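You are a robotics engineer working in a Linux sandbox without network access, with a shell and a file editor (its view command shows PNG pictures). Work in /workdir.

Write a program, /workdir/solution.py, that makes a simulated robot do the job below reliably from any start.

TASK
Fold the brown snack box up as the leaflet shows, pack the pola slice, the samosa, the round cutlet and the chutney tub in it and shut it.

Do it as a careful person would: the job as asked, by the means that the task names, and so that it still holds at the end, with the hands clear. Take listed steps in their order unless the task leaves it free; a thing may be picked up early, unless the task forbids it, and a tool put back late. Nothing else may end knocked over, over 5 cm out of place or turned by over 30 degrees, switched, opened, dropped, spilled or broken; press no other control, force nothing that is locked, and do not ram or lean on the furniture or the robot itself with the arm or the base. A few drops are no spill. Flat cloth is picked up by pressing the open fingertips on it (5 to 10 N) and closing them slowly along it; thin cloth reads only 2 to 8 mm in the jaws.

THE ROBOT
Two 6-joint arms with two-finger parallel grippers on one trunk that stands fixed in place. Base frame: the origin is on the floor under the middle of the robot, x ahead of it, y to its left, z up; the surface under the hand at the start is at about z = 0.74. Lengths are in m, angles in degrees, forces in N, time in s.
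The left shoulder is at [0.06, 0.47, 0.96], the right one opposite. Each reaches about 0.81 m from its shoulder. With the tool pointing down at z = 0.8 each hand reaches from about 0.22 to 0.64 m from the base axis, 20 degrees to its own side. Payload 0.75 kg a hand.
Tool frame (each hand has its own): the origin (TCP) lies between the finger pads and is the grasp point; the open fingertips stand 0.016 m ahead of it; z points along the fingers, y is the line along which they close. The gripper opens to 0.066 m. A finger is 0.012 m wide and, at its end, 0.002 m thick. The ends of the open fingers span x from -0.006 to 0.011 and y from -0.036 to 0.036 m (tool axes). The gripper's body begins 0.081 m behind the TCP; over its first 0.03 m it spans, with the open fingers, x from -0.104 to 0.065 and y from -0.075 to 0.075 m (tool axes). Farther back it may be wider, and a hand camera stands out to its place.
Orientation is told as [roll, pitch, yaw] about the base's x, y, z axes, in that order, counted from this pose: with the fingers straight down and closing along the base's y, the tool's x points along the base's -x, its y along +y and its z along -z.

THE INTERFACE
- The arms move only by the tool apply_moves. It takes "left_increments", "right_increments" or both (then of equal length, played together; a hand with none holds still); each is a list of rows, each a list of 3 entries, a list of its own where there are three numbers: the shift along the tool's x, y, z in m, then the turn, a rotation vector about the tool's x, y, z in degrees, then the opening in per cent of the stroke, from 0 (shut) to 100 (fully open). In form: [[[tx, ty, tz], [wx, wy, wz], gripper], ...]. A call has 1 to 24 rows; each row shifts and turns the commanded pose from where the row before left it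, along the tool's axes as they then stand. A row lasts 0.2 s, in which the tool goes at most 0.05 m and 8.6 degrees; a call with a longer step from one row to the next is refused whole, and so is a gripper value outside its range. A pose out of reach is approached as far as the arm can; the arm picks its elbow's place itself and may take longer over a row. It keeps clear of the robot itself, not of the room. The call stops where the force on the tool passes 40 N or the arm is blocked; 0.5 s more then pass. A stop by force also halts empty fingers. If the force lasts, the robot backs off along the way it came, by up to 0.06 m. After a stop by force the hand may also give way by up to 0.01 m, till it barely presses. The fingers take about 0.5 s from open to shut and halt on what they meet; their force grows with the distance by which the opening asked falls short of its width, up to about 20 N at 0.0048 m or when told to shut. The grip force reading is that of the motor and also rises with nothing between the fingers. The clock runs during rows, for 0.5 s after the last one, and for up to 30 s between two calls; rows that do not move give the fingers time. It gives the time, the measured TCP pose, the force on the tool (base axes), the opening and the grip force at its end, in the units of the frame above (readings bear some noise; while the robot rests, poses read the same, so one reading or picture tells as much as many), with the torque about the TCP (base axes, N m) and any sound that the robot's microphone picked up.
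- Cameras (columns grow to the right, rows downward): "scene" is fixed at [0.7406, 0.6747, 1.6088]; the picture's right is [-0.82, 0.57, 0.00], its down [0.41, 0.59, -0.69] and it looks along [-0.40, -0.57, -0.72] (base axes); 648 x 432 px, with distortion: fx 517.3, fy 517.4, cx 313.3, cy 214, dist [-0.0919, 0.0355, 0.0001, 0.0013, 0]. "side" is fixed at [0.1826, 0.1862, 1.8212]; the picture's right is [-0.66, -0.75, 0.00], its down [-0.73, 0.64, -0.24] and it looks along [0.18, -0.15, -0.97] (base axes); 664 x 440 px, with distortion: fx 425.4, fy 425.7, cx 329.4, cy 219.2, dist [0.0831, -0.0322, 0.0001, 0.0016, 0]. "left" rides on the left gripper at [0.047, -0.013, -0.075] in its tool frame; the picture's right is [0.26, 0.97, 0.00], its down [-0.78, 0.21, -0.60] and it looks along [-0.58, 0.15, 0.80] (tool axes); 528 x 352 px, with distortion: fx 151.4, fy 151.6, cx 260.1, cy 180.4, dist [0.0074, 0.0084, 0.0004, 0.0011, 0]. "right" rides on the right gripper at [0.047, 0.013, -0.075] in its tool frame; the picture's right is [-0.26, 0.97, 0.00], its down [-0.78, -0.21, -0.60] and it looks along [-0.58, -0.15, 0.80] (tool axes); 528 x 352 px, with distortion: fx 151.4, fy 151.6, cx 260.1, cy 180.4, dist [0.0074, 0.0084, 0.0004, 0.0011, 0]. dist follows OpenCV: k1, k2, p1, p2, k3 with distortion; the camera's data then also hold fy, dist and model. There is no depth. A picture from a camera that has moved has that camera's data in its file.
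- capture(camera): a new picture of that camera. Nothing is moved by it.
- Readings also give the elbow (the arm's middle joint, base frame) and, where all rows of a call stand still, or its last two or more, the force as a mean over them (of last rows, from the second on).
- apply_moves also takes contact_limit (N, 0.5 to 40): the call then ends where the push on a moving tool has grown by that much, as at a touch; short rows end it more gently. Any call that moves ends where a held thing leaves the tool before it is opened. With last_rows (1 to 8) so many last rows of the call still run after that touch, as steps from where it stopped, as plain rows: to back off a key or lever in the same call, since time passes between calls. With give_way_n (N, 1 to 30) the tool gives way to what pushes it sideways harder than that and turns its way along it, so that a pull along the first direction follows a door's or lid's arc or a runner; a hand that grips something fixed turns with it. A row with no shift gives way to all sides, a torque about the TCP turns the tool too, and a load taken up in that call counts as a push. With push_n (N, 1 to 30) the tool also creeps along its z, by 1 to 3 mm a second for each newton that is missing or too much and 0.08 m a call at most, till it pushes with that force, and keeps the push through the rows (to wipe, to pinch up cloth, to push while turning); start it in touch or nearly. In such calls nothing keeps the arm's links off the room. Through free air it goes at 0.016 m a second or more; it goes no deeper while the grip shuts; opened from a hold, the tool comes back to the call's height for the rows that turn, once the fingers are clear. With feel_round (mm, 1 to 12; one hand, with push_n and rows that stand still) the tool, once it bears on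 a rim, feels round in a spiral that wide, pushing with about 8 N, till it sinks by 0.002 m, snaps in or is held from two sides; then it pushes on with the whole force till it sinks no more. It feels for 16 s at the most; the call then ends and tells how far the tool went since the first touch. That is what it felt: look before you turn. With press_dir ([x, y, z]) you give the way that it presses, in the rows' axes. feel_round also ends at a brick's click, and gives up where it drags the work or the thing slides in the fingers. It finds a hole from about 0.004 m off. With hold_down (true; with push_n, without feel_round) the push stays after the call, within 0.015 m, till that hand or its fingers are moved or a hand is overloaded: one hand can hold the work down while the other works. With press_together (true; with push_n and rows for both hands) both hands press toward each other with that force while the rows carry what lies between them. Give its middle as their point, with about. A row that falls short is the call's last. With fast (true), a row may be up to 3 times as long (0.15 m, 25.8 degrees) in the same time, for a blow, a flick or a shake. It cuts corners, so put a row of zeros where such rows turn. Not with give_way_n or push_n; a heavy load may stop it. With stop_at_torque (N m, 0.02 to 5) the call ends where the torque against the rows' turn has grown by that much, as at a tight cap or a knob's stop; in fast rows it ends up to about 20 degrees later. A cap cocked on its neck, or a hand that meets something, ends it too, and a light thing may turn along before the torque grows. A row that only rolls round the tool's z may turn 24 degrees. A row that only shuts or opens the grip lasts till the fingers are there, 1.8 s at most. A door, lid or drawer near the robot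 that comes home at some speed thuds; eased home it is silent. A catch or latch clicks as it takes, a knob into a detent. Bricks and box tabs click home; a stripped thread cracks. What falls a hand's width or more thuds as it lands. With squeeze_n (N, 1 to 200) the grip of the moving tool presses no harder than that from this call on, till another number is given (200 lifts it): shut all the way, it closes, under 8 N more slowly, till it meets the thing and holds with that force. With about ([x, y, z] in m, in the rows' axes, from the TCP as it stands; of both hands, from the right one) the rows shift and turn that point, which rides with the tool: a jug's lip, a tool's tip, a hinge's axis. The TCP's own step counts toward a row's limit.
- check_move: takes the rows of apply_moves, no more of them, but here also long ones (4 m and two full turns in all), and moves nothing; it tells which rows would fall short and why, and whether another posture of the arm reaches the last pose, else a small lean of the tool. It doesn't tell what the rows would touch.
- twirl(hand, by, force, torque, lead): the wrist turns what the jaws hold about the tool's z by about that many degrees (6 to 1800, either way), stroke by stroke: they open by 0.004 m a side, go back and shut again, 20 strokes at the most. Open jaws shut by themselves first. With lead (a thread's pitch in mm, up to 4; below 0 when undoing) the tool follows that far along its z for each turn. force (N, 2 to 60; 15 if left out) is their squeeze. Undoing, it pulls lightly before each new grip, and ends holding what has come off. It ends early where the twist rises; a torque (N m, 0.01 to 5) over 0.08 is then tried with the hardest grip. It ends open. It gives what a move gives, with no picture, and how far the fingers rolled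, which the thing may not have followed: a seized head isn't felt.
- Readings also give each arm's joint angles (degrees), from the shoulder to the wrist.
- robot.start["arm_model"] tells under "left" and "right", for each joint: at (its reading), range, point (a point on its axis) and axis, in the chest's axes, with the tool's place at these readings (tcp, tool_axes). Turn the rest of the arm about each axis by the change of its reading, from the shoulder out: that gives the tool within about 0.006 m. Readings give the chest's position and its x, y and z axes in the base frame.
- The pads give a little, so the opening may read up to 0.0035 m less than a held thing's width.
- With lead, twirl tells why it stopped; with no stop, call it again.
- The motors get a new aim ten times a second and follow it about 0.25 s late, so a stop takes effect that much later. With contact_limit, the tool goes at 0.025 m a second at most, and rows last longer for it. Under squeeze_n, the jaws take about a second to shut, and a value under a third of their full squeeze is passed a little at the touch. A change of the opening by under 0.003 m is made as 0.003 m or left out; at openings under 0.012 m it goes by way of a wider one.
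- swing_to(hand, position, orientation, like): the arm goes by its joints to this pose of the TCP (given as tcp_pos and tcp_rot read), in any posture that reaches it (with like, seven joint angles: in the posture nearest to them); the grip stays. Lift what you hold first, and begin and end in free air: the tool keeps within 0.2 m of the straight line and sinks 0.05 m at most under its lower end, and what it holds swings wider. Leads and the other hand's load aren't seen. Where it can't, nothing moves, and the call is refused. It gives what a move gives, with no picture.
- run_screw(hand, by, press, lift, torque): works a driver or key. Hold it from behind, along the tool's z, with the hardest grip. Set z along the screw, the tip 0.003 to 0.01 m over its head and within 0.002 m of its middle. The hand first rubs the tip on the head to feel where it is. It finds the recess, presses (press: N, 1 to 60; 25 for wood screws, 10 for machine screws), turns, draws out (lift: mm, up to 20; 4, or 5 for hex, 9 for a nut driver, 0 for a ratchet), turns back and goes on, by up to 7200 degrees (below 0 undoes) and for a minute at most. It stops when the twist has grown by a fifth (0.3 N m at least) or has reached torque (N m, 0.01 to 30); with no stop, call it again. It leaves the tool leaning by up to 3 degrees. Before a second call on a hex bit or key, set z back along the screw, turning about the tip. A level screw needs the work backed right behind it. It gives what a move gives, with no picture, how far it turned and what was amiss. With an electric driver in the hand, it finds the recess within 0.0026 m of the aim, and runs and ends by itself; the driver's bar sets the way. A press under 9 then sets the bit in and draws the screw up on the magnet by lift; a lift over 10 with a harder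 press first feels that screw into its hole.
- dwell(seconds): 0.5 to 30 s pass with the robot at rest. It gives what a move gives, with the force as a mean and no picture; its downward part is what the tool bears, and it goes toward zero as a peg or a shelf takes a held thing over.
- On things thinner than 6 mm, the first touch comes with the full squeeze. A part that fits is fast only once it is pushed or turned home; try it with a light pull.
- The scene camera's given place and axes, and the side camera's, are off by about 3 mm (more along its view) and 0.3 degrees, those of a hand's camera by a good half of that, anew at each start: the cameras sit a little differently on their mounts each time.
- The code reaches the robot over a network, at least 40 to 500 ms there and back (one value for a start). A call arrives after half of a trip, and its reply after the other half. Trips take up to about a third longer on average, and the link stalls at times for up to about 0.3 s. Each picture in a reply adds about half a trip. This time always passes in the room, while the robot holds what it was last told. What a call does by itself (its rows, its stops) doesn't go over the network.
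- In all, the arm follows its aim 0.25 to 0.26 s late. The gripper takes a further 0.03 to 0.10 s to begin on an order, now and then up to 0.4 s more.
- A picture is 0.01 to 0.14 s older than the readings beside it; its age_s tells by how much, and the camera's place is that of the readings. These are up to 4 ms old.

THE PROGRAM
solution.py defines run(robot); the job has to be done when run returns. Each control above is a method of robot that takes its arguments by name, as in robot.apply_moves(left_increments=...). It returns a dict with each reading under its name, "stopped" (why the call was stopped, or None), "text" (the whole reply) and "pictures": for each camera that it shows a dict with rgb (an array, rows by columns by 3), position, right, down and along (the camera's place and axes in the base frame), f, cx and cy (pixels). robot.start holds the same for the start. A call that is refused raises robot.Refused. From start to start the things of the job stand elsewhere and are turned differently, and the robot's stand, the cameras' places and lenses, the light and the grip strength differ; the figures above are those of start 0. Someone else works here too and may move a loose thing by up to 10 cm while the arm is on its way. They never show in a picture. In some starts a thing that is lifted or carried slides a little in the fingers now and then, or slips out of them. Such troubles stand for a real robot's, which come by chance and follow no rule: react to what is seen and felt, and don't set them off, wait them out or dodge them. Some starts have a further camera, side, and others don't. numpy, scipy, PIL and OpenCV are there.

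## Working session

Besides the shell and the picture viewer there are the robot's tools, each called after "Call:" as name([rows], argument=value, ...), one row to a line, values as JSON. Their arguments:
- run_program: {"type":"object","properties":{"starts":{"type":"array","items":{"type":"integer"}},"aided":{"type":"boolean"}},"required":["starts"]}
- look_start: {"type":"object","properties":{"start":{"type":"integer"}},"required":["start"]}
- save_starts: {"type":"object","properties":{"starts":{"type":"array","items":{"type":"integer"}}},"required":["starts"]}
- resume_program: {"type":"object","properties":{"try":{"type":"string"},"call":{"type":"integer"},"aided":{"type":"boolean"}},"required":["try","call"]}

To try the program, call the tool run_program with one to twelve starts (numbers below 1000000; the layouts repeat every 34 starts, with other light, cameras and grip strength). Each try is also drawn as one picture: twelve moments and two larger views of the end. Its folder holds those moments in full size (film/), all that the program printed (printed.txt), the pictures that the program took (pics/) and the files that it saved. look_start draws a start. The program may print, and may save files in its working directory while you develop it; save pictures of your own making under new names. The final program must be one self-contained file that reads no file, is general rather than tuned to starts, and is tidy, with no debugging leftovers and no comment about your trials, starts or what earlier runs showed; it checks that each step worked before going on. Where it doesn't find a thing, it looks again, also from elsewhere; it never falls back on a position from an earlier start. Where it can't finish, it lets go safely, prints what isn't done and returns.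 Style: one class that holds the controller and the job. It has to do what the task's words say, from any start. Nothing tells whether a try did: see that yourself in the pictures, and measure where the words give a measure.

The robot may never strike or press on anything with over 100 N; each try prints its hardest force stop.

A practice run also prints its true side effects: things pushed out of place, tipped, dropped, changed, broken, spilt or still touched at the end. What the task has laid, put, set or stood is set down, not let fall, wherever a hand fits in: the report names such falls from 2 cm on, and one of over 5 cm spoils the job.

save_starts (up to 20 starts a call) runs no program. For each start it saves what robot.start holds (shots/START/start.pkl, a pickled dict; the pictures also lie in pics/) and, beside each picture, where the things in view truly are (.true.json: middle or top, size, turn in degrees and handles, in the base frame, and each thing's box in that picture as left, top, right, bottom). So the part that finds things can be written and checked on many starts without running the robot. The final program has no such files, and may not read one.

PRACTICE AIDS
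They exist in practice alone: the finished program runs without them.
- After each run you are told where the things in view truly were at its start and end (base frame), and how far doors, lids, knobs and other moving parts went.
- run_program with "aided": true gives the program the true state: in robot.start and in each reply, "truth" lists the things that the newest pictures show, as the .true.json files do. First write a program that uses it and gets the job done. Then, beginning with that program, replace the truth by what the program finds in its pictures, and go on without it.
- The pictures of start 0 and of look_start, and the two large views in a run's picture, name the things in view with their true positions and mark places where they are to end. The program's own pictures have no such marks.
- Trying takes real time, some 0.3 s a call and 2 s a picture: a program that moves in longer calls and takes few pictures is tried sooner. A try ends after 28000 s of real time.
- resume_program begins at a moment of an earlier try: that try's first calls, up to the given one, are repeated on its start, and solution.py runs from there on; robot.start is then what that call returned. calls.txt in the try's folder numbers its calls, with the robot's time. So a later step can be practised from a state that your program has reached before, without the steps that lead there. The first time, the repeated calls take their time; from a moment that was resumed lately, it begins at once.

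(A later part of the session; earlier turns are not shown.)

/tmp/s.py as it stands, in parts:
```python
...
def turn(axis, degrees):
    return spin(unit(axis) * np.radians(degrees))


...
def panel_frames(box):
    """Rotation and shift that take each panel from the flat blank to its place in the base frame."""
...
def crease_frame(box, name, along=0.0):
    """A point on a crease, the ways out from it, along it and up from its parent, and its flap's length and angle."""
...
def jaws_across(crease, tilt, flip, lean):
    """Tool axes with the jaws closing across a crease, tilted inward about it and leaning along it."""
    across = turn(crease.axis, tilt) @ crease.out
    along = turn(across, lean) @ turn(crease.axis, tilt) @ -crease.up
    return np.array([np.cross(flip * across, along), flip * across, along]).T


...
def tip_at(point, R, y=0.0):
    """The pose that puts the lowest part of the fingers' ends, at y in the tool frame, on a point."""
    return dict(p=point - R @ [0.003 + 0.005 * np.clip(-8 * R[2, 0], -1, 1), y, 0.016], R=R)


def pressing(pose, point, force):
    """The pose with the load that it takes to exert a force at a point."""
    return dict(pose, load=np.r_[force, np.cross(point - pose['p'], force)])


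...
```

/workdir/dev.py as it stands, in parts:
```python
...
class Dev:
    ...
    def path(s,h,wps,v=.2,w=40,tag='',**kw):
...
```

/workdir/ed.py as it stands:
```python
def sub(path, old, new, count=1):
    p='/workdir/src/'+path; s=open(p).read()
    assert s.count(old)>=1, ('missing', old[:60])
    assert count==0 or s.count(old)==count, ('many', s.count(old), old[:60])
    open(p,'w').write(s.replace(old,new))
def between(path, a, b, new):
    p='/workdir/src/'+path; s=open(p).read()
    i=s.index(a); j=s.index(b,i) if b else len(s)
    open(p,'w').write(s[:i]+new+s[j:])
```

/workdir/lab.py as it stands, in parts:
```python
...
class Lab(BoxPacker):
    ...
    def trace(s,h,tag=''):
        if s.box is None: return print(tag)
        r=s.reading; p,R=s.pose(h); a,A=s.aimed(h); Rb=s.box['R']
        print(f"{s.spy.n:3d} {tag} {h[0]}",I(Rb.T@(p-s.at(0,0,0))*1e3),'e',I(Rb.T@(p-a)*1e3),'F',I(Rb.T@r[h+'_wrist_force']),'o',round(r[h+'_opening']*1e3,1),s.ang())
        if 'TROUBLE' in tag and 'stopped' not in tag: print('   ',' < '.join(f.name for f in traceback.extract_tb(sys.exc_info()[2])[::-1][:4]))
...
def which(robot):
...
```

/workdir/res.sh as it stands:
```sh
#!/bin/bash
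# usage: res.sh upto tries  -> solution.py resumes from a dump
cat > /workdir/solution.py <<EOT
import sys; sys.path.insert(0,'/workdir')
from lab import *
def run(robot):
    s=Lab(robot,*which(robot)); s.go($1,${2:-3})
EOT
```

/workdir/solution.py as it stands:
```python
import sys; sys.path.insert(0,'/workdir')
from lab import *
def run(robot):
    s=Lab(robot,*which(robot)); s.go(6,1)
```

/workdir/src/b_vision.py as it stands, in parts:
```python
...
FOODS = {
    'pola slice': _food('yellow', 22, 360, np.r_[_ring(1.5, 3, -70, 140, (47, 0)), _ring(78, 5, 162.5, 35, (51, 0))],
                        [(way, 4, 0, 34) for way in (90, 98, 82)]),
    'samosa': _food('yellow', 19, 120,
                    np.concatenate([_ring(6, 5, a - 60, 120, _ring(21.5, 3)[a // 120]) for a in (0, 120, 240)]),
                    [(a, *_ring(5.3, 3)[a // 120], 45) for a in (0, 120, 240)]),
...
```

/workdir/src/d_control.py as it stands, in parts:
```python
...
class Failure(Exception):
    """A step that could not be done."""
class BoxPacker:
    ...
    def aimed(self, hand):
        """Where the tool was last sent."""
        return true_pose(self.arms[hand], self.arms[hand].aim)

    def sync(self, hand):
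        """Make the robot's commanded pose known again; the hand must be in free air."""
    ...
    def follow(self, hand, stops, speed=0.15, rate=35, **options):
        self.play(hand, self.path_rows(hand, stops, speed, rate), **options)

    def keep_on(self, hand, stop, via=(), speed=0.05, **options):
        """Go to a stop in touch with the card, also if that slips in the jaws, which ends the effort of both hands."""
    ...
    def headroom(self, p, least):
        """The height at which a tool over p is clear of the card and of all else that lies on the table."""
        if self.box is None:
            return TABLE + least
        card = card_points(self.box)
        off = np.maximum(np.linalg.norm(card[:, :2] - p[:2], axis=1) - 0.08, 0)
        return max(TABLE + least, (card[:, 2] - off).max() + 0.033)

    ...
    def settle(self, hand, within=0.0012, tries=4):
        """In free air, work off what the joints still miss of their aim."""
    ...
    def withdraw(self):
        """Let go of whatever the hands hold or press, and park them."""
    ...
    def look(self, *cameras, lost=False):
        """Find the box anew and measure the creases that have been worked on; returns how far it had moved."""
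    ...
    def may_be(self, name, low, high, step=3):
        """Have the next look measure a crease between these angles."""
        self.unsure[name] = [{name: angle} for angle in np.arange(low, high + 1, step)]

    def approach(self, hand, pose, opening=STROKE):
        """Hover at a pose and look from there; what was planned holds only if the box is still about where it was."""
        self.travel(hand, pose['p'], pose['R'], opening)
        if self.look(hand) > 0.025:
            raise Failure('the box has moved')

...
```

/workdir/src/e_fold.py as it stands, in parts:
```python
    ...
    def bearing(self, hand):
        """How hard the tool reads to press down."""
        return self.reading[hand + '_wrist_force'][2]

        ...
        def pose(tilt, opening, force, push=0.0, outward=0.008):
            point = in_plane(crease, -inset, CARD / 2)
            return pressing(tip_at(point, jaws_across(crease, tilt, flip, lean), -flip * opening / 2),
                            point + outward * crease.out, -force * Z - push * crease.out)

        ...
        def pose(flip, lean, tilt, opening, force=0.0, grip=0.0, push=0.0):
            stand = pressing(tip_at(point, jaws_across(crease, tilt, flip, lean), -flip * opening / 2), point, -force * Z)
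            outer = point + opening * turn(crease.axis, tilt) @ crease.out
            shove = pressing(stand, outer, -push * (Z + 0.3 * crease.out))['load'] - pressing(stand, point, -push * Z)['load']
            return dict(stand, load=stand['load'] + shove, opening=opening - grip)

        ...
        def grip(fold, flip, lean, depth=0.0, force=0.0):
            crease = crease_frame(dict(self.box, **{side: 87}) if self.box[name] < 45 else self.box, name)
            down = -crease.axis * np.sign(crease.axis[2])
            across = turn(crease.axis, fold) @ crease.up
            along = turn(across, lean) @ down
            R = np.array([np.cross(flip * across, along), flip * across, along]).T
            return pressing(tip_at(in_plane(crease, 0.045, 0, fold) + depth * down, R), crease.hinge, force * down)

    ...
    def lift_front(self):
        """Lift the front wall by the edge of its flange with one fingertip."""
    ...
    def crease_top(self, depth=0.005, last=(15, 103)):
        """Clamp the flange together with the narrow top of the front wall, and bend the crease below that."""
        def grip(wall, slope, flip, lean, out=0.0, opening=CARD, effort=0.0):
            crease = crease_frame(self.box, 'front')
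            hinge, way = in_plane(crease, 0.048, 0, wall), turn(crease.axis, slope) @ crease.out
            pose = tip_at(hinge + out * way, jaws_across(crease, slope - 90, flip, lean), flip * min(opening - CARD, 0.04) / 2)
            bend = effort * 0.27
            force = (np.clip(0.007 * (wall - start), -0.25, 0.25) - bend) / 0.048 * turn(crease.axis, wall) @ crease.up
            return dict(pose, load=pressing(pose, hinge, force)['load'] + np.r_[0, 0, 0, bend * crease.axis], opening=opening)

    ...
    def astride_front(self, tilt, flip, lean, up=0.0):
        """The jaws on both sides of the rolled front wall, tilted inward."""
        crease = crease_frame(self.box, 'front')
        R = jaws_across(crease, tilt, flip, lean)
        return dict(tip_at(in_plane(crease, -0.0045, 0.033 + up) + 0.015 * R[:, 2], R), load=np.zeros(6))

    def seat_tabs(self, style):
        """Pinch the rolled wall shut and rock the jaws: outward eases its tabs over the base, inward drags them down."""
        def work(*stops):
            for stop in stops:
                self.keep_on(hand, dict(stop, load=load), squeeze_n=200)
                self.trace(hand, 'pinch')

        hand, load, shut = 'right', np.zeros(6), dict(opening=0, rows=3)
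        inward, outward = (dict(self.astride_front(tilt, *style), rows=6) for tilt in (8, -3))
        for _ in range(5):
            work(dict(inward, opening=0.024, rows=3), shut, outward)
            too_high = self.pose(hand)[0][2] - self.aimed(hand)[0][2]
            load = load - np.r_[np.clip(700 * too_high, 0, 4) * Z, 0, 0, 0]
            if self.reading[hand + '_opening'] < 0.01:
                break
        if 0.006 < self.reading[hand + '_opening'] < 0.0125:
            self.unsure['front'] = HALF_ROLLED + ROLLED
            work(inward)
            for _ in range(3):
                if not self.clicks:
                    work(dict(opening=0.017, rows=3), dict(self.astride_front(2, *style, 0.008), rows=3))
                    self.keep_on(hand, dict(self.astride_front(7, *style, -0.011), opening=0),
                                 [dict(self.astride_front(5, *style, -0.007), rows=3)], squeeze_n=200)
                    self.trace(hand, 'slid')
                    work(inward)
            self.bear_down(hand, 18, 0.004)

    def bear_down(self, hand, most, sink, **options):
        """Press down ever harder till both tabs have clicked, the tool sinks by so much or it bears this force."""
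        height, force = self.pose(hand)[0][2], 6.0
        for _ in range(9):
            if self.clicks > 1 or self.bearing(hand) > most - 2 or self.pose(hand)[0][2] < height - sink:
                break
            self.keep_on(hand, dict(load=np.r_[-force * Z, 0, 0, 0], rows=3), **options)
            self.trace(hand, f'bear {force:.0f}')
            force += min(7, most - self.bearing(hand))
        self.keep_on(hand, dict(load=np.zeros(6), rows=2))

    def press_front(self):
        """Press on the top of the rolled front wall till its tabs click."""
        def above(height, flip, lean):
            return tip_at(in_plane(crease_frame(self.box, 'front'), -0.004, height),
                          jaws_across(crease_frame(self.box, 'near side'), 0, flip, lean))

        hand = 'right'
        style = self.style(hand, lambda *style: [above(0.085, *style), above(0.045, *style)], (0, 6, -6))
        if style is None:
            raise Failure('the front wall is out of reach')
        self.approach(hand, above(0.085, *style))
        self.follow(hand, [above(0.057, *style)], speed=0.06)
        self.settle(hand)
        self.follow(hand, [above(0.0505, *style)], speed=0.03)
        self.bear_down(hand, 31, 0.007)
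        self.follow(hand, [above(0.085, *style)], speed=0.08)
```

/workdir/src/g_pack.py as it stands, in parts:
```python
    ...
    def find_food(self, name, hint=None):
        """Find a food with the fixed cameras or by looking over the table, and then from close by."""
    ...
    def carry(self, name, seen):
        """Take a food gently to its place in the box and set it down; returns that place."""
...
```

Call:
resume_program(try="runs/128_start29", call=472, aided=true)

```text
start 29: the program ran to its end; ended at 850 s after 33 calls; force stops 0; side effects: snack box is still touched; snack box front is still touched; snack box inner is still touched; picture: runs/131_start29/film.png
truly, at the start (base frame, m): brown snack box middle [0.488, 0.135, 0.741], turned -8.0 degrees; pola slice middle [0.65, -0.176, 0.761], turned -90.0 degrees; brown snack box inside top [0.488, 0.137, 0.743], turned -8.0 degrees; samosa middle [0.568, -0.177, 0.759], turned -90.0 degrees; round cutlet middle [0.483, -0.178, 0.759], turned 90.0 degrees; chutney tub middle [0.4, -0.178, 0.761], turned -90.0 degrees; brown snack box left front ear middle [0.351, 0.025, 0.741], turned to -0.0 degrees (shut 90.0, open 0.0); brown snack box left side middle [0.368, 0.151, 0.741], turned to 0.0 degrees (shut 90.0, open 0.0); brown snack box front wall middle [0.471, 0.011, 0.741], turned to -0.0 degrees (shut 90.0, open 0.0); brown snack box wall top middle [0.467, -0.016, 0.741], turned to -0.0 degrees (shut 90.0, open 0.0); brown snack box inner wall middle [0.464, -0.043, 0.741], turned to 0.0 degrees (shut 90.0, open 0.0); brown snack box left back ear middle [0.385, 0.275, 0.741], turned to 0.0 degrees (shut 90.0, open 0.0); brown snack box back wall middle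 [0.505, 0.26, 0.741], turned to -0.0 degrees (shut 90.0, open 0.0); small white board middle [0.525, -0.178, 0.745], turned -90.0 degrees; brown snack box right front ear middle [0.59, -0.007, 0.741], turned to -0.0 degrees (shut 90.0, open 0.0); brown snack box right side middle [0.607, 0.119, 0.741], turned to 0.0 degrees (shut 90.0, open 0.0)
truly, at the end (base frame, m): brown snack box middle [0.413, 0.074, 0.741], turned 1.0 degrees; pola slice middle [0.65, -0.176, 0.761], turned -90.0 degrees; brown snack box inside top [0.413, 0.076, 0.743], turned 1.0 degrees; samosa middle [0.568, -0.177, 0.759], turned -90.0 degrees; round cutlet middle [0.483, -0.178, 0.759], turned 90.0 degrees; chutney tub middle [0.4, -0.178, 0.761], turned -90.0 degrees; brown snack box inner wall middle [0.414, -0.008, 0.772], turned to 76.3 degrees (shut 90.0, open 0.0); brown snack box wall top middle [0.415, -0.024, 0.791], turned to 69.9 degrees (shut 90.0, open 0.0); brown snack box front wall middle [0.415, -0.027, 0.766], turned to 90.2 degrees (shut 90.0, open 0.0); brown snack box left front ear middle [0.346, -0.024, 0.767], turned to 91.7 degrees (shut 90.0, open 0.0); brown snack box back wall middle [0.411, 0.2, 0.742], turned to 0.1 degrees (shut 90.0, open 0.0); brown snack box right back ear middle [0.482, 0.175, 0.766], turned to 88.0 degrees (shut 90.0, open 0.0); brown snack box left back ear middle [0.341, 0.172, 0.766], turned to 89.1 degrees (shut 90.0, open 0.0); brown snack box right side middle [0.51, 0.076, 0.766], turned to 88.1 degrees (shut 90.0, open 0.0); brown snack box left side middle [0.316, 0.073, 0.766], turned to 87.8 degrees (shut 90.0, open 0.0); brown snack box lid middle [0.409, 0.32, 0.742], turned to -0.1 degrees (shut 90.0, open 0.0)
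truly, parts that move: brown snack box left front ear turns from 90 (shut) to 0 (open) degrees: -0 at the start, -0 to 94.4 on the way, 91.7 at the end; brown snack box left side turns from 90 (shut) to 0 (open) degrees: 0 at the start, 0 to 87.8 on the way, 87.8 at the end; brown snack box front wall turns from 90 (shut) to 0 (open) degrees: -0 at the start, -0 to 90.6 on the way, 90.2 at the end; brown snack box wall top turns from 90 (shut) to 0 (open) degrees: -0 at the start, -0 to 72 on the way, 69.9 at the end; brown snack box inner wall turns from 90 (shut) to 0 (open) degrees: 0 at the start, 0 to 76.3 on the way, 76.3 at the end; brown snack box left back ear turns from 90 (shut) to 0 (open) degrees: 0 at the start, 0 to 89.2 on the way, 89.1 at the end; brown snack box back wall turns from 90 (shut) to 0 (open) degrees: -0 at the start, -0 to 0.2 on the way, 0.1 at the end; brown snack box right front ear turns from 90 (shut) to 0 (open) degrees: -0 at the start, -0 to 93.7 on the way, 90.8 at the end
```

```bash
cd /workdir && sed -n '/pinch/,$p' runs/131_start29/out.txt | cut -c1-100; cp /tmp/e_fold.bak src/e_fold.py
```

```text
(no output)
```

```bash
cd /workdir && tail -14 runs/131_start29/out.txt | sed 's/; the commanded.*//' | cut -c1-130
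```

```text
490 roll 30 r 2,-92,54 e -1,-1,-3 F -3,-5,4 o 30.1 top=68 inner=57 ns=87 nfe=92
491 roll 25 r 2,-91,53 e -1,0,0 F -4,-8,7 o 26.6 front=91 inner=61 nfe=94 ffe=94
492 roll 35 r 0,-94,52 e -3,0,-8 F 6,2,-4 o 35.7 front=87 top=60 inner=55 nfe=90 ffe=89
493 roll 45 r -1,-86,57 e -4,1,-3 F -5,-8,1 o 45.1 front=90 top=54 inner=47 ns=85 nfe=94 ffe=91
494 roll 45 r -1,-85,52 e -4,0,-6 F -4,-6,3 o 44.8 top=61 inner=52
495 roll 43 r 0,-85,49 e -3,-1,-5 F -5,-7,4 o 44.8 top=62 inner=58
496 roll 41 r 0,-84,45 e -3,0,-4 F 0,1,4 o 40.9 top=67 inner=60 ns=87 fs=88
497 roll 35 r 0,-86,44 e -3,-1,0 F -1,-2,9 o 35.7 top=68 inner=64
   !! 498 apply_moves stopped in row 2 (right hand): the held thing left the tool
502 roll 32 r 1,-88,41 e -2,-2,1 F -1,-1,7 o 30.8 top=72 inner=69 ns=88 ffe=92
   !! 503 apply_moves stopped in row 2 (right hand): the held thing left the tool
   !! 505 apply_moves stopped in row 2 (right hand): the held thing left the tool
505 TROUBLE Failure('the left arm was stopped') l -1,49,16 e 0,0,0 F 0,1,3 o 40.6 top=70 inner=76 nfe=92 ffe=91 T=413,74,1
GAVE UP
```

```bash
cd /workdir && cat > /tmp/e.py <<'EOF'
import sys; sys.path.insert(0,'/workdir')
from ed import *
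between('e_fold.py','    def lift_front(self):','    def crease_top(', '''    def lift_front(self):
        """Lift the front wall with one fingertip: first by the edge of its flange, then from deeper under that."""
        def stroke(style, wall, depth, force=0.0, off=0.0, up=0.0):
            crease, inner = crease_frame(self.box, 'front'), self.box['inner'] + 4.5 * force
            R, t = panel_frames(dict(self.box, front=wall, top=2.5 * force, inner=inner))['inner']
            down = -turn(crease.axis, max(70, wall + 2.5 * force + inner)) @ crease.out
            point = t + R @ [0, -0.2025, -CARD / 2] + depth * down + off * crease.out + up * Z
            return dict(pressing(tip_at(point, jaws_across(crease, -20, *style), style[0] * STROKE / 2), point,
                                 force * turn(crease.axis, 30) @ R[:, 2]), opening=STROKE)

        def way(*style):
            wall = self.box['front']
            return ([stroke(style, wall, reach, 0, 0.012, up) for up in (0.07, 0.02, 0)]
                    + [stroke(style, wall, reach), dict(stroke(style, wall, reach, 1.5), rows=3)]
                    + [stroke(style, angle, reach, 3.5) for angle in np.linspace(wall, 42, 5)[1:]]
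                    + [stroke(style, 30, reach, 1.5)] + [stroke(style, 20, depth, 0, 0.005) for depth in (reach, deep)]
                    + [stroke(style, angle, deep, min(3.5, (angle - 20) / 6)) for angle in np.linspace(20, 88, 8)])

        hand, deep = 'right', 0.022
        reach = np.clip(0.0465 * np.sin(np.radians(self.box['front'] + self.box['inner'])) - 0.002, 0.006, 0.014)
        style = self.style(hand, way)
        if style is None:
            raise Failure('the front wall is out of reach')
        self.approach(hand, way(*style)[0])
        stops = way(*style)
        self.may_be('front', 0, 60, 2)
        self.follow(hand, stops[1:3], speed=0.08)
        self.settle(hand)
        self.trace(hand, f'under {style} {reach * 1000:.0f}')
        self.follow(hand, stops[3:9], speed=0.06)
        self.trace(hand, 'half')
        self.follow(hand, stops[9:12], speed=0.06)
        self.trace(hand, 'deep')
        self.follow(hand, stops[12:] + [dict(rows=10)], speed=0.06)
        self.trace(hand, 'lifted')
        self.follow(hand, [stroke(style, 70, deep, 1.5), stroke(style, 50, 0.016), stroke(style, 50, 0.016, 0, 0.012),
                           stroke(style, 50, 0.016, 0, 0.012, 0.04)], speed=0.1)
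        self.trace(hand, 'off')
        self.look(hand)

''')
between('d_control.py','        for tries_left in range(5, -1, -1):','    def headroom(', '''        for tries_left in range(7, -1, -1):
            try:
                if self.arms[hand].adrift:
                    if before[other]['load'].any():
                        self.sync(other)
                        self.follow(other, [before[other]])
                    self.sync(hand)
                    via = via and [dict(load=before[hand]['load'], rows=2)]
                return self.follow(hand, [*via, {**before[hand], **stop}], speed, **options)
            except Failure:
                if not (tries_left and 'left the tool' in str(self.reading['stopped'])):
                    raise

''')
EOF
python3 /tmp/e.py && ./res.sh 6 2
```

```text
(no output)
```

Call:
resume_program(try="runs/128_start29", call=407, aided=true)

```text
start 29: the program ran to its end; ended at 1020 s after 206 calls; force stops 0; side effects: none; picture: runs/132_start29/film.png
truly, at the start (base frame, m): brown snack box middle [0.488, 0.135, 0.741], turned -8.0 degrees; pola slice middle [0.65, -0.176, 0.761], turned -90.0 degrees; brown snack box inside top [0.488, 0.137, 0.743], turned -8.0 degrees; samosa middle [0.568, -0.177, 0.759], turned -90.0 degrees; round cutlet middle [0.483, -0.178, 0.759], turned 90.0 degrees; chutney tub middle [0.4, -0.178, 0.761], turned -90.0 degrees; brown snack box left front ear middle [0.351, 0.025, 0.741], turned to -0.0 degrees (shut 90.0, open 0.0); brown snack box left side middle [0.368, 0.151, 0.741], turned to 0.0 degrees (shut 90.0, open 0.0); brown snack box front wall middle [0.471, 0.011, 0.741], turned to -0.0 degrees (shut 90.0, open 0.0); brown snack box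 wall top middle [0.467, -0.016, 0.741], turned to -0.0 degrees (shut 90.0, open 0.0); brown snack box inner wall middle [0.464, -0.043, 0.741], turned to 0.0 degrees (shut 90.0, open 0.0); brown snack box left back ear middle [0.385, 0.275, 0.741], turned to 0.0 degrees (shut 90.0, open 0.0); brown snack box back wall middle [0.505, 0.26, 0.741], turned to -0.0 degrees (shut 90.0, open 0.0); small white board middle [0.525, -0.178, 0.745], turned -90.0 degrees; brown snack box right front ear middle [0.59, -0.007, 0.741], turned to -0.0 degrees (shut 90.0, open 0.0); brown snack box right side middle [0.607, 0.119, 0.741], turned to 0.0 degrees (shut 90.0, open 0.0)
truly, at the end (base frame, m): brown snack box middle [0.41, 0.08, 0.741], turned 2.0 degrees; pola slice middle [0.65, -0.176, 0.761], turned -90.0 degrees; brown snack box inside top [0.41, 0.081, 0.743], turned 2.0 degrees; samosa middle [0.568, -0.177, 0.759], turned -90.0 degrees; round cutlet middle [0.483, -0.178, 0.759], turned 90.0 degrees; chutney tub middle [0.4, -0.178, 0.761], turned -90.0 degrees; brown snack box inner wall middle [0.415, -0.028, 0.792], turned to 67.6 degrees (shut 90.0, open 0.0); brown snack box wall top middle [0.416, -0.051, 0.783], turned to 44.8 degrees (shut 90.0, open 0.0); brown snack box front wall middle [0.415, -0.037, 0.761], turned to 52.1 degrees (shut 90.0, open 0.0); brown snack box right back ear middle [0.476, 0.182, 0.766], turned to 87.8 degrees (shut 90.0, open 0.0); brown snack box right front ear middle [0.482, -0.017, 0.766], turned to 87.9 degrees (shut 90.0, open 0.0); brown snack box back wall middle [0.405, 0.205, 0.741], turned to -0.0 degrees (shut 90.0, open 0.0); brown snack box left back ear middle [0.334, 0.175, 0.768], turned to 89.0 degrees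 (shut 90.0, open 0.0); brown snack box left front ear middle [0.345, -0.023, 0.768], turned to 87.8 degrees (shut 90.0, open 0.0); brown snack box right side middle [0.507, 0.084, 0.766], turned to 88.1 degrees (shut 90.0, open 0.0); brown snack box left side middle [0.311, 0.075, 0.766], turned to 85.0 degrees (shut 90.0, open 0.0)
truly, parts that move: brown snack box left front ear turns from 90 (shut) to 0 (open) degrees: -0 at the start, -24.3 to 153.9 on the way, 87.8 at the end; brown snack box left side turns from 90 (shut) to 0 (open) degrees: 0 at the start, 0 to 145 on the way, 85 at the end; brown snack box front wall turns from 90 (shut) to 0 (open) degrees: -0 at the start, -0.2 to 90.6 on the way, 52.1 at the end; brown snack box wall top turns from 90 (shut) to 0 (open) degrees: -0 at the start, -1 to 80.5 on the way, 44.8 at the end; brown snack box inner wall turns from 90 (shut) to 0 (open) degrees: 0 at the start, -0.1 to 119.5 on the way, 67.6 at the end; brown snack box left back ear turns from 90 (shut) to 0 (open) degrees: 0 at the start, -24.3 to 157.2 on the way, 89 at the end; brown snack box back wall turns from 90 (shut) to 0 (open) degrees: -0 at the start, -0.7 to 1.3 on the way, -0 at the end; brown snack box right front ear turns from 90 (shut) to 0 (open) degrees: -0 at the start, -40 to 153.7 on the way, 87.9 at the end
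```

```bash
cd /workdir && sed -n '/under/,$p' runs/132_start29/out.txt | grep -v ' roll' | sed 's/; the commanded.*//' | cut -c1-100
```

```text
427 under (-1, 0) 8 r 5,-184,32 e 2,1,3 F -3,-3,3 o 66.1 ffe=87
428 half r 5,-125,105 e 2,0,2 F -3,-7,0 o 66.1 front=39 top=11 inner=32
429 deep r 5,-172,50 e 2,-7,0 F -7,-10,4 o 66.1 front=6 top=1 inner=17
431 lifted r 6,-67,103 e 3,-3,0 F -4,-7,2 o 66.1 front=58 top=13 inner=72 T=404,112,1
432 off r 2,-141,137 e -1,-1,2 F 0,-1,-2 o 66.1 front=29 top=1 inner=39
435 BADFIT 237 0.65 d -2,1 -0.4 front=46/29! inner=13/39!
435 place front 405,75 0.008 now 0.038 l -1,49,16 e 1,1,-2 F -4,1,29 o 40.3 
442 FIT 289 0.75 d -3,1 -0.6 front=40/29! inner=10/39!
443 grip near side 0 (-1, 0) l -97,1,34 e 0,4,-6 F -1,2,2 o 2.1 ns=90 T=403,113,0
446 FIT 88 0.72 d -4,2 -0.3 inner=9/39!
449 FIT 70 0.64 d -3,2 -0.4 inner=9/39!
451 hold l 1,48,16 e 1,1,-2 F -4,3,29 o 40.3 ns=85 T=410,74,1
455 FIT 274 0.71 d -3,1 -0.2 front=40/28! inner=10/39!
457 around (-1, 0) r 3,-132,53 e 0,1,0 F 0,0,-4 o 66.1 
458 clamp r 3,-146,38 e 0,1,-1 F 1,1,1 o 2.8 front=38 top=4 inner=12
459 lower 0.17 r 3,-143,41 e 0,3,1 F 1,6,0 o 3.2 front=41 top=10
460 lower 0.33 r 4,-144,41 e 1,2,0 F -3,3,4 o 4.2 front=38 top=19 inner=17
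461 lower 0.50 r 3,-144,39 e 0,2,-1 F -2,4,4 o 4.9 front=33 top=34 inner=18
462 lower 0.67 r 3,-144,37 e 0,2,-1 F -1,3,5 o 5.6 front=28 top=48
463 lower 0.83 r 3,-147,30 e 0,-2,-5 F -2,1,3 o 2.4 front=16 top=67
464 lower 1.00 r 3,-146,26 e 0,-1,-4 F -3,-3,6 o 3.2 front=11 top=75 inner=24 T=410,73,1
465 dwell r 3,-146,26 e 0,-1,-4 F 1,3,5 o 3.2 
467 off r 4,-126,110 e 1,-2,-2 F 0,0,-2 o 66.1 front=27 top=41 inner=28
470 FIT 288 0.79 d -2,1 -0.2 front=25/27 top=60/41! inner=10/28!
dump 470 step 5 real 72s
== locking the front wall
473 FIT 68 0.81 d 2,4 -0.6 top=59/41! inner=10/28!
   !! 496 apply_moves stopped in row 2 (right hand): the held thing left the tool
   !! 501 apply_moves stopped in row 2 (right hand): the held thing left the tool
   !! 506 apply_moves stopped in row 3 (right hand): the held thing left the tool
510 pinch r 2,-95,34 e -1,2,-2 F -2,-2,0 o 23.8 front=89 top=80 inner=86 ns=88 fs=88 nfe=90 ffe=90 T
511 pinch r 1,-97,34 e -2,0,-1 F 1,1,5 o 9.5 front=90 top=69 inner=111 T=410,75,1
512 pinch r 2,-99,35 e -1,-2,-1 F 3,3,0 o 8.0 top=60 inner=119
513 pinch r 2,-97,34 e -1,0,-1 F -8,-11,1 o 9.5 top=73 inner=108
514 pinch r 3,-97,35 e 0,-1,-1 F -2,-4,0 o 17.5 T=410,76,1
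515 pinch r 2,-97,41 e -1,0,-3 F 6,7,-1 o 17.5 
516 slid r 3,-98,26 e 0,-1,2 F -5,-8,1 o 9.1 T=410,75,1
517 pinch r 3,-97,31 e 0,0,-5 F -6,-7,-3 o 9.1 top=71 inner=109 back=1 tilt=1
518 pinch r 3,-96,36 e 0,1,1 F -4,-5,2 o 17.1 front=89 top=68 inner=104 back=0 T=409,75,1 tilt=0
519 pinch r 0,-95,38 e -3,2,-6 F 7,9,-4 o 17.5 top=66 inner=100
520 slid r 2,-97,36 e -1,0,12 F -10,-13,12 o 9.1 front=90 top=70 inner=110 T=410,76,1
521 pinch r 2,-96,36 e -1,1,1 F -7,-10,2 o 9.5 top=71 inner=109
522 pinch r 4,-96,36 e 1,1,1 F -3,-4,2 o 17.8 front=89 top=68 inner=105
523 pinch r 0,-95,38 e -3,2,-5 F 8,10,-4 o 15.4 top=66 inner=103
524 slid r 2,-96,35 e -1,1,10 F -10,-14,12 o 9.1 front=90 top=71 inner=109
525 pinch r 3,-96,35 e 0,1,-1 F -7,-10,1 o 9.5 top=72 inner=108 T=411,76,1
526 bear 6 r 3,-96,35 e 0,1,-1 F -7,-9,7 o 9.5 
527 bear 13 r 3,-96,34 e 0,1,-1 F 3,3,15 o 9.5 
528 bear 16 r 3,-96,34 e 0,1,-1 F 4,3,17 o 9.5 
530 off r 4,-97,92 e 1,0,-3 F 0,2,-3 o 65.5 front=52 top=45 inner=65 ns=85 nfe=88 ffe=88
   weak 155 0.59 views 3
533 FIT 273 0.84 d -3,1 0.4 front=50/52 top=52/45! inner=56/65!
534 TROUBLE Failure('the tabs of the front wall have not clicked') l -3,92,92 e -1,-1,-2 F 4,-3,-2 o
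    lock_front < attempt
540 FIT 268 0.79 d -2,0 0.3 front=51/52
544 FIT 329 0.83 d -2,0 0.4 front=51/52 inner=56/65!
549 FIT 303 0.72 d -2,0 0.3 
551 hold l 2,48,16 e 2,1,-2 F -3,1,23 o 39.9 
553 FIT 50 0.76 d -2,2 0.3 
   !! 563 apply_moves stopped in row 5 (right hand): the held thing left the tool
   !! 574 apply_moves stopped in row 2 (right hand): the held thing left the tool
   !! 584 apply_moves stopped in row 2 (right hand): the held thing left the tool
588 pinch r 2,-91,37 e -6,6,1 F -5,-5,0 o 22.7 top=62 inner=99 ns=87 T=410,78,2
589 pinch r 4,-94,38 e -4,3,1 F -8,-8,2 o 9.5 front=90 top=69 inner=111 ns=88 T=410,79,2
590 pinch r 5,-96,38 e -3,1,1 F 2,5,2 o 8.0 top=60 inner=120
591 pinch r 4,-94,37 e -3,3,1 F -6,-8,3 o 9.1 top=72 inner=109
592 pinch r 6,-93,38 e -1,4,1 F 1,3,2 o 17.5 front=89 top=68 inner=104
593 pinch r 2,-93,39 e -6,4,-5 F 4,9,-3 o 15.7 top=65
594 slid r 5,-94,36 e -2,3,11 F -11,-11,13 o 9.1 front=90 top=71 inner=109 T=411,79,2
595 pinch r 6,-93,39 e -2,3,2 F -3,-4,-4 o 9.1 tilt=1
596 pinch r 6,-91,43 e -2,6,6 F 1,4,0 o 18.2 front=89 top=64 inner=102 T=410,80,2 tilt=0
597 pinch r 4,-94,43 e -4,3,-2 F 4,8,-2 o 18.2 
598 slid r 6,-93,38 e -2,4,12 F -10,-14,14 o 9.1 front=90 top=71 inner=109 T=411,80,2
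599 pinch r 6,-92,42 e -2,4,5 F -6,-7,-4 o 8.8 back=1 T=411,80,3 tilt=1
600 pinch r 6,-90,46 e -2,6,9 F -4,-4,0 o 17.5 front=89 top=64 inner=100 back=0 T=410,80,2 tilt=0
601 pinch r 5,-93,43 e -3,4,-1 F 6,9,-1 o 17.5 top=65 inner=101
602 slid r 6,-92,38 e -2,4,12 F -10,-12,14 o 9.1 front=90 top=71 inner=109 T=410,80,3
603 pinch r 6,-92,41 e -2,5,4 F -3,-5,-5 o 9.1 tilt=1
604 bear 6 r 6,-92,40 e -2,5,3 F 3,4,-2 o 9.1 
605 bear 13 r 6,-92,38 e -2,4,2 F 2,2,4 o 9.1 tilt=0
606 bear 20 r 6,-92,38 e -2,4,2 F 0,-2,10 o 9.1 
607 bear 27 r 6,-92,38 e -2,4,2 F 4,4,17 o 9.1 T=410,80,2
609 off r 6,-96,95 e -2,1,-2 F -1,0,-3 o 66.1 front=52 top=45 inner=68 ns=85 nfe=88 ffe=88
612 FIT 267 0.84 d -2,1 0.5 front=51/52 inner=57/68!
613 TROUBLE Failure('the tabs of the front wall have not clicked') l 2,89,91 e 0,-1,-3 F 3,-3,-3 o 3
    lock_front < attempt
GAVE UP
```

```bash
cd /workdir && grep -n bear_down src/*.py && cat > /tmp/e.py <<'EOF'
import sys; sys.path.insert(0,'/workdir')
from ed import *
sub('e_fold.py','''                    + [stroke(style, 30, reach, 1.5)] + [stroke(style, 20, depth, 0, 0.005) for depth in (reach, deep)]
''','''                    + [stroke(style, 28, reach, 1.5), stroke(style, 24, reach, 0, 0.01),
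                       stroke(style, 20, reach, 0, 0.02, 0.02), stroke(style, 20, deep, 0, 0.018)]
''')
sub('e_fold.py','stops[9:12]','stops[9:13]')
sub('e_fold.py','stops[12:]','stops[13:]')
between('e_fold.py','    def seat_tabs(self, style):','    def bear_down(', '''    def seat_tabs(self, style):
        """Pinch the rolled wall shut and rock the jaws: outward eases its tabs over the base, inward drags them down.

        Once the tabs have caught, the wall no longer springs apart under a light grip."""
        def work(*stops, squeeze=200):
            for stop in stops:
                self.keep_on(hand, dict(stop, load=load), squeeze_n=squeeze)
                self.trace(hand, 'pinch')
            return self.reading[hand + '_opening']

        hand, load = 'right', np.zeros(6)
        inward, outward = (dict(self.astride_front(tilt, *style), rows=6) for tilt in (8, -3))
        for _ in range(8):
            width = work(dict(inward, opening=0.024, rows=3), dict(opening=0, rows=3), outward)
            too_high = self.pose(hand)[0][2] - self.aimed(hand)[0][2]
            load = load - np.r_[np.clip(700 * too_high, 0, 4) * Z, 0, 0, 0]
            if width < 0.006:
                return
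            if width < 0.011:
                self.unsure['front'] = HALF_ROLLED + ROLLED
                work(inward)
                if self.clicks or work(dict(opening=0.022, rows=3), dict(opening=0, rows=6), squeeze=3) < 0.0115:
                    return

''')
EOF
python3 /tmp/e.py && ./res.sh 6 2
```

```text
src/e_fold.py:375:            self.bear_down(hand, 18, 0.004)
src/e_fold.py:377:    def bear_down(self, hand, most, sink, **options):
src/e_fold.py:402:        self.bear_down(hand, 31, 0.007)
```

Call:
resume_program(try="runs/128_start29", call=407, aided=true)

```text
start 29: the program ran to its end; ended at 888 s after 123 calls; force stops 0; side effects: none; picture: runs/133_start29/film.png
truly, at the start (base frame, m): brown snack box middle [0.488, 0.135, 0.741], turned -8.0 degrees; pola slice middle [0.65, -0.176, 0.761], turned -90.0 degrees; brown snack box inside top [0.488, 0.137, 0.743], turned -8.0 degrees; samosa middle [0.568, -0.177, 0.759], turned -90.0 degrees; round cutlet middle [0.483, -0.178, 0.759], turned 90.0 degrees; chutney tub middle [0.4, -0.178, 0.761], turned -90.0 degrees; brown snack box left front ear middle [0.351, 0.025, 0.741], turned to -0.0 degrees (shut 90.0, open 0.0); brown snack box left side middle [0.368, 0.151, 0.741], turned to 0.0 degrees (shut 90.0, open 0.0); brown snack box front wall middle [0.471, 0.011, 0.741], turned to -0.0 degrees (shut 90.0, open 0.0); brown snack box wall top middle [0.467, -0.016, 0.741], turned to -0.0 degrees (shut 90.0, open 0.0); brown snack box inner wall middle [0.464, -0.043, 0.741], turned to 0.0 degrees (shut 90.0, open 0.0); brown snack box left back ear middle [0.385, 0.275, 0.741], turned to 0.0 degrees (shut 90.0, open 0.0); brown snack box back wall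 middle [0.505, 0.26, 0.741], turned to -0.0 degrees (shut 90.0, open 0.0); small white board middle [0.525, -0.178, 0.745], turned -90.0 degrees; brown snack box right front ear middle [0.59, -0.007, 0.741], turned to -0.0 degrees (shut 90.0, open 0.0); brown snack box right side middle [0.607, 0.119, 0.741], turned to 0.0 degrees (shut 90.0, open 0.0)
truly, at the end (base frame, m): brown snack box middle [0.41, 0.07, 0.741], turned 1.0 degrees; pola slice middle [0.65, -0.176, 0.761], turned -90.0 degrees; brown snack box inside top [0.41, 0.071, 0.743], turned 1.0 degrees; samosa middle [0.568, -0.177, 0.759], turned -90.0 degrees; round cutlet middle [0.483, -0.178, 0.759], turned 90.0 degrees; chutney tub middle [0.4, -0.178, 0.761], turned -90.0 degrees; brown snack box wall top middle [0.412, -0.029, 0.79], turned to 79.8 degrees (shut 90.0, open 0.0); brown snack box inner wall middle [0.412, -0.025, 0.767], turned to 99.2 degrees (shut 90.0, open 0.0); brown snack box front wall middle [0.412, -0.032, 0.766], turned to 89.5 degrees (shut 90.0, open 0.0); brown snack box right front ear middle [0.48, -0.027, 0.766], turned to 89.6 degrees (shut 90.0, open 0.0); brown snack box right back ear middle [0.478, 0.17, 0.766], turned to 88.0 degrees (shut 90.0, open 0.0); brown snack box back wall middle [0.407, 0.195, 0.741], turned to 0.0 degrees (shut 90.0, open 0.0); brown snack box left front ear middle [0.345, -0.03, 0.766], turned to 89.6 degrees (shut 90.0, open 0.0); brown snack box left back ear middle [0.338, 0.167, 0.766], turned to 89.1 degrees (shut 90.0, open 0.0); brown snack box right side middle [0.507, 0.072, 0.766], turned to 89.1 degrees (shut 90.0, open 0.0); brown snack box left side middle [0.313, 0.068, 0.766], turned to 88.8 degrees (shut 90.0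, open 0.0)
truly, parts that move: brown snack box left front ear turns from 90 (shut) to 0 (open) degrees: -0 at the start, -0 to 95.8 on the way, 89.6 at the end; brown snack box left side turns from 90 (shut) to 0 (open) degrees: 0 at the start, 0 to 90.1 on the way, 88.8 at the end; brown snack box front wall turns from 90 (shut) to 0 (open) degrees: -0 at the start, -0 to 90.7 on the way, 89.5 at the end; brown snack box wall top turns from 90 (shut) to 0 (open) degrees: -0 at the start, -0.9 to 97 on the way, 79.8 at the end; brown snack box inner wall turns from 90 (shut) to 0 (open) degrees: 0 at the start, 0 to 112.3 on the way, 99.2 at the end; brown snack box left back ear turns from 90 (shut) to 0 (open) degrees: 0 at the start, 0 to 89.2 on the way, 89.1 at the end; brown snack box back wall turns from 90 (shut) to 0 (open) degrees: -0 at the start, -0.4 to 0.2 on the way, 0 at the end; brown snack box right front ear turns from 90 (shut) to 0 (open) degrees: -0 at the start, -0 to 94.1 on the way, 89.6 at the end
```

```bash
cd /workdir && sed -n '/under/,$p' runs/133_start29/out.txt | grep -v -E ' roll|lower' | sed 's/; the commanded.*//' | cut -c1-100 | head -60
```

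```text
434 under (-1, 0) 8 r 3,-185,28 e 0,0,-1 F 4,4,-2 o 66.1 
435 half r 2,-124,105 e -1,0,2 F -3,-8,0 o 66.1 front=40 top=10 inner=31
436 deep r 1,-178,53 e -2,0,3 F -3,-2,2 o 66.1 front=16 top=1 inner=17
438 lifted r 3,-64,105 e 0,0,2 F -4,-7,2 o 66.1 front=88 top=8 inner=27 nfe=89 ffe=89
439 off r 1,-140,135 e -2,1,0 F 1,1,-2 o 66.1 front=46 top=1 inner=17 nfe=88 ffe=88
442 FIT 257 0.67 d -2,1 0.3 front=50/46
442 place front 405,75 0.008 now 0.035 l 0,48,16 e 1,1,-2 F -5,2,29 o 40.3 
447 BADFIT 90 0.72 d -5,3 0.1 
448 grip near side 0 (-1, 0) l -97,0,35 e -1,3,-4 F 1,1,3 o 2.1 ns=89 T=403,107,0
451 BADFIT 95 0.70 d -4,3 -0.4 
454 FIT 60 0.60 d -3,2 -0.6 
456 hold l 1,49,16 e 1,2,-1 F -4,3,26 o 39.9 ns=85 T=408,69,1
458 FIT 71 0.60 d -2,1 -0.4 
463 around (-1, 0) r 3,-122,57 e 0,-1,1 F 0,0,-2 o 66.1 
464 clamp r 4,-138,50 e 1,1,3 F 5,5,0 o 2.4 front=51 top=7 inner=10 fs=87 T=409,69,1
471 dwell r 2,-145,28 e -1,-1,-1 F 0,1,4 o 2.4 
473 off r 5,-124,115 e 2,0,3 F 1,-1,-2 o 66.1 front=37 top=45
476 FIT 278 0.77 d -2,1 0.4 front=35/37 top=48/45
dump 476 step 5 real 72s
== locking the front wall
479 FIT 67 0.86 d -1,3 0.1 
   !! 503 apply_moves stopped in row 2 (right hand): the held thing left the tool
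   !! 508 apply_moves stopped in row 3 (right hand): the held thing left the tool
   !! 512 apply_moves stopped in row 3 (right hand): the held thing left the tool
   !! 516 apply_moves stopped in row 3 (right hand): the held thing left the tool
   !! 520 apply_moves stopped in row 3 (right hand): the held thing left the tool
524 pinch r 0,-91,37 e -3,6,1 F -5,-4,1 o 24.5 front=89 inner=59 T=409,70,1
525 pinch r 0,-91,37 e -3,5,2 F -1,0,6 o 19.2 front=90 top=84 inner=78 T=410,70,1
526 pinch r 1,-98,39 e -2,-1,3 F 2,3,2 o 8.4 top=68 inner=112 ns=88
   ~~ 527 ['heard: click, click']
527 pinch r 1,-96,37 e -2,1,2 F -10,-13,8 o 9.5 top=80 inner=100 T=410,71,1
528 off r 3,-97,93 e 0,0,-3 F 0,1,-2 o 65.5 front=90 inner=99
529 FIT 51 0.75 d -3,0 0.1 
dump 530 step 6 real 119s
```

```bash
cd /workdir && cat > /tmp/e.py <<'EOF'
import sys; sys.path.insert(0,'/workdir')
from ed import *
between('e_fold.py','    def bear_down(','    def press_front(', '')
sub('e_fold.py','''        self.bear_down(hand, 31, 0.007)
        self.follow(hand, [above(0.085, *style)], speed=0.08)
''','''        height, force = self.pose(hand)[0][2], 6.0
        for _ in range(9):
            if self.clicks > 1 or self.bearing(hand) > 29 or self.pose(hand)[0][2] < height - 0.007:
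                break
            self.follow(hand, [dict(load=np.r_[-force * Z, 0, 0, 0], rows=3)])
            self.trace(hand, f'bear {force:.0f}')
            force += min(7, 31 - self.bearing(hand))
        self.follow(hand, [dict(load=np.zeros(6), rows=2), above(0.085, *style)], speed=0.08)
''')
EOF
python3 /tmp/e.py; grep dump runs/128_start32/out.txt | tail -6; sed -n '/packing the round/,/packing the chut/p' runs/128_start32/out.txt | sed 's/; the commanded.*//' | cut -c1-120; sed -n 305,319p src/b_vision.py
cat > solution.py <<'EOF'
import sys; sys.path.insert(0,'/workdir')
from lab import *
import lab
class T(Lab):
    def plan_carry(s,name,seen):
        pick,place,width=super().plan_carry(name,seen)
        if not hasattr(s,'home'): s.home=seen.p.copy()
        return pick,dict(pick,p=pick['p']+(s.home-seen.p)*[1,1,0]),width
def run(robot):
    s=T(robot,*which(robot))
    F=FOODS['pola slice']
    for rep in range(4):
        for x,w in ((-3,38),(4,34)):
            F.grips=[(way,np.array([x,0,0])/1000,w/1000) for way in (90,98,82)]
            print('== grip',x)
            try:
                seen=s.find_food('pola slice',getattr(s,'home',None)); s.carry('pola slice',seen)
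            except Failure as e:
                print('TROUBLE',e); s.withdraw()
EOF
```

```text
dump 772 step 8 real 1819s
dump 902 step 9 real 2029s
dump 936 step 10 real 2079s
dump 1029 step 11 real 2174s
dump 1056 step 12 real 2198s
dump 1115 step 13 real 2315s
== packing the round cutlet
942 seen round cutlet 0.79 [ 0.384 -0.172  0.75 ] 0 r -7,-220,108 e -2,-1,-2 F -3,-2,0 o 66.0 
948 again (array([0.001, 0.001, 0.   ]), 0, 0.8232157826423645) r 1,-216,70 e 0,1,1 F -1,0,-3 o 66.0 
953 grip r 0,-216,29 e -2,-1,-1 F -1,1,3 o 48.9 
   !! 955 apply_moves stopped in row 13 (right hand): the held thing left the tool
956 TROUBLE Failure('the right arm was stopped') l -82,550,261 e 0,0,0 F 0,-1,-1 o 66.0 
962 FIT 278 0.80 d 3,-2 0.0 
966 FIT 406 0.84 d 3,-2 -0.0 
972 seen round cutlet 0.76 [ 0.4   -0.102  0.75 ] 0 r 21,-146,110 e -1,-2,0 F -3,-4,0 o 66.0 
979 again (array([-0.002,  0.001,  0.   ]), 0, 0.7791866660118103) r 17,-149,70 e -2,1,-1 F -2,-2,0 o 66.0 
986 grip r 16,-149,30 e -1,0,-2 F 0,-1,4 o 44.3 
   !! 987 apply_moves stopped in row 4 (right hand): the held thing left the tool
988 TROUBLE Failure('the right arm was stopped') l -88,549,261 e 0,0,0 F 0,1,1 o 66.0 
994 FIT 288 0.83 d 3,-2 0.0 
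998 FIT 414 0.85 d 3,-2 -0.0 
1004 seen round cutlet 0.77 [ 0.398 -0.094  0.75 ] 0 r 19,-139,109 e -1,-1,-1 F -4,-4,0 o 65.9 
1008 again (array([ 0.   , -0.002,  0.   ]), 0, 0.7556461691856384) r 14,-138,69 e -1,0,0 F -4,-5,1 o 65.9 
1013 grip r 14,-142,26 e -1,-2,-3 F -1,-2,1 o 48.4 
1018 FIT 48 0.80 d 3,-2 0.5 
1025 set r 40,-44,25 e 0,1,5 F -1,0,4 o 48.5 
1029 seen round cutlet 0.90 [0.4239 0.0046 0.743 ] 0 r 31,-59,96 e 2,0,-3 F 5,7,-1 o 66.0 
dump 1029 step 11 real 2174s
== packing the chutney tub
    room = cv2.distanceTransform(bare.astype('u1'), cv2.DIST_L2, 5) * step
    return low[0] + (edge - 1) * step, lambda points: sample(room, (points[..., :2] - low) / step)


def _ring(radius, count=24, start=0, span=360, centre=(0, 0)):
    angles = np.radians(start + np.linspace(0, span, count, endpoint=span < 360))
    return np.c_[np.cos(angles), np.sin(angles)] * radius + centre


def _food(colour, height, period, outline, grips):
    """A thing to pack: outline in mm, the turn after which it repeats, grips as (jaw direction, x, y, width)."""
    return SimpleNamespace(colour=colour, height=height / 1000, period=period, outline=np.array(outline) / 1000,
                           grips=[(way, np.array([x, y, 0]) / 1000, width / 1000) for way, x, y, width in grips])
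```

Call:
resume_program(try="runs/128_start32", call=772, aided=true)

```text
start 32: the program ran to its end; ended at 1626 s after 164 calls; force stops 3, the hardest at 47 N; side effects: none; picture: runs/134_start32/film.png
truly, at the start (base frame, m): brown snack box middle [0.401, 0.105, 0.741], turned -9.0 degrees; pola slice middle [0.55, -0.157, 0.761], turned -86.0 degrees; brown snack box inside top [0.401, 0.107, 0.743], turned -9.0 degrees; samosa middle [0.468, -0.164, 0.759], turned -86.0 degrees; round cutlet middle [0.384, -0.17, 0.759], turned 94.0 degrees; chutney tub middle [0.301, -0.176, 0.761], turned -86.0 degrees; small white board middle [0.425, -0.167, 0.745], turned -86.0 degrees; brown snack box left side middle [0.282, 0.125, 0.741], turned to 0.0 degrees (shut 90.0, open 0.0); brown snack box front wall middle [0.38, -0.019, 0.741], turned to -0.0 degrees (shut 90.0, open 0.0); brown snack box left front ear middle [0.261, -0.001, 0.741], turned to -0.0 degrees (shut 90.0, open 0.0); brown snack box wall top middle [0.376, -0.046, 0.741], turned to -0.0 degrees (shut 90.0, open 0.0); brown snack box inner wall middle [0.372, -0.072, 0.741], turned to 0.0 degrees (shut 90.0, open 0.0); brown snack box right side middle [0.52, 0.086, 0.741], turned to 0.0 degrees (shut 90.0, open 0.0); brown snack box back wall middle [0.421, 0.229, 0.741], turned to -0.0 degrees (shut 90.0, open 0.0); brown snack box right front ear middle [0.499, -0.04, 0.741], turned to -0.0 degrees (shut 90.0, open 0.0); brown snack box left back ear middle [0.302, 0.248, 0.741], turned to 0.0 degrees (shut 90.0, open 0.0)
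truly, at the end (base frame, m): brown snack box middle [0.41, 0.063, 0.741], turned 1.0 degrees; pola slice middle [0.545, -0.145, 0.761], turned -77.0 degrees; brown snack box inside top [0.41, 0.065, 0.743], turned 1.0 degrees; samosa middle [0.467, -0.164, 0.759], turned -86.0 degrees; round cutlet middle [0.383, -0.17, 0.759], turned 94.0 degrees; chutney tub middle [0.301, -0.176, 0.761], turned -86.0 degrees; brown snack box lid flap middle [0.407, 0.368, 0.893], turned to 55.2 degrees (shut 90.0, open 0.0); brown snack box left lid wing middle [0.315, 0.278, 0.838], turned to 88.4 degrees (shut 90.0, open 0.0); brown snack box lid middle [0.408, 0.286, 0.821], turned to -0.9 degrees (shut 90.0, open 0.0); small white board middle [0.425, -0.167, 0.745], turned -86.0 degrees; brown snack box right lid wing middle [0.5, 0.279, 0.838], turned to 90.1 degrees (shut 90.0, open 0.0); green napkin middle [0.638, -0.414, 0.763], its own corners [[0.653, -0.417, 0.741], [0.671, -0.31, 0.741], [0.606, -0.345, 0.754], [0.621, -0.533, 0.741]], 23% lying open
truly, parts that move: brown snack box left side turns from 90 (shut) to 0 (open) degrees: 0 at the start, 0 to 152.7 on the way, 89.9 at the end; brown snack box front wall turns from 90 (shut) to 0 (open) degrees: -0 at the start, -0.2 to 90.5 on the way, 89.5 at the end; brown snack box left front ear turns from 90 (shut) to 0 (open) degrees: -0 at the start, -51.7 to 150.9 on the way, 89.6 at the end; brown snack box wall top turns from 90 (shut) to 0 (open) degrees: -0 at the start, -1.1 to 97.9 on the way, 80.1 at the end; brown snack box inner wall turns from 90 (shut) to 0 (open) degrees: 0 at the start, -0.3 to 109.6 on the way, 98.9 at the end; brown snack box right side turns from 90 (shut) to 0 (open) degrees: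 0 at the start, 0 to 146.2 on the way, 88.7 at the end; brown snack box back wall turns from 90 (shut) to 0 (open) degrees: -0 at the start, -0.4 to 90.5 on the way, 90.5 at the end; brown snack box right front ear turns from 90 (shut) to 0 (open) degrees: -0 at the start, -27.5 to 150 on the way, 89.6 at the end
```

```bash
cd /workdir && grep -E "==|grip|!!|set|TROUBLE|~~" runs/134_start32/out.txt | sed 's/; the commanded.*//' | cut -c1-100; tail -3 runs/134_start32/printed.txt
```

```text
== grip -3
791 grip r 145,-249,31 e 2,2,1 F -5,-2,2 o 39.0 
804 set r 139,-239,31 e 1,1,3 F -5,-2,5 o 39.0 
== grip 4
824 grip r 141,-235,28 e 3,-2,-2 F 3,1,3 o 38.6 
835 set r 142,-231,35 e 4,2,6 F -5,-2,2 o 38.5 
== grip -3
TROUBLE the pola slice has moved
== grip 4
867 grip r 144,-232,31 e 4,-2,1 F 0,1,1 o 40.2 
878 set r 137,-234,30 e 1,3,1 F -3,-1,3 o 40.2 
== grip -3
896 grip r 137,-241,30 e 1,1,0 F -2,-1,1 o 42.0 
909 set r 142,-238,33 e 1,1,4 F -4,-1,3 o 41.5 
== grip 4
TROUBLE the pola slice has moved
== grip -3
TROUBLE the pola slice has moved
== grip 4
TROUBLE the pola slice has moved
```

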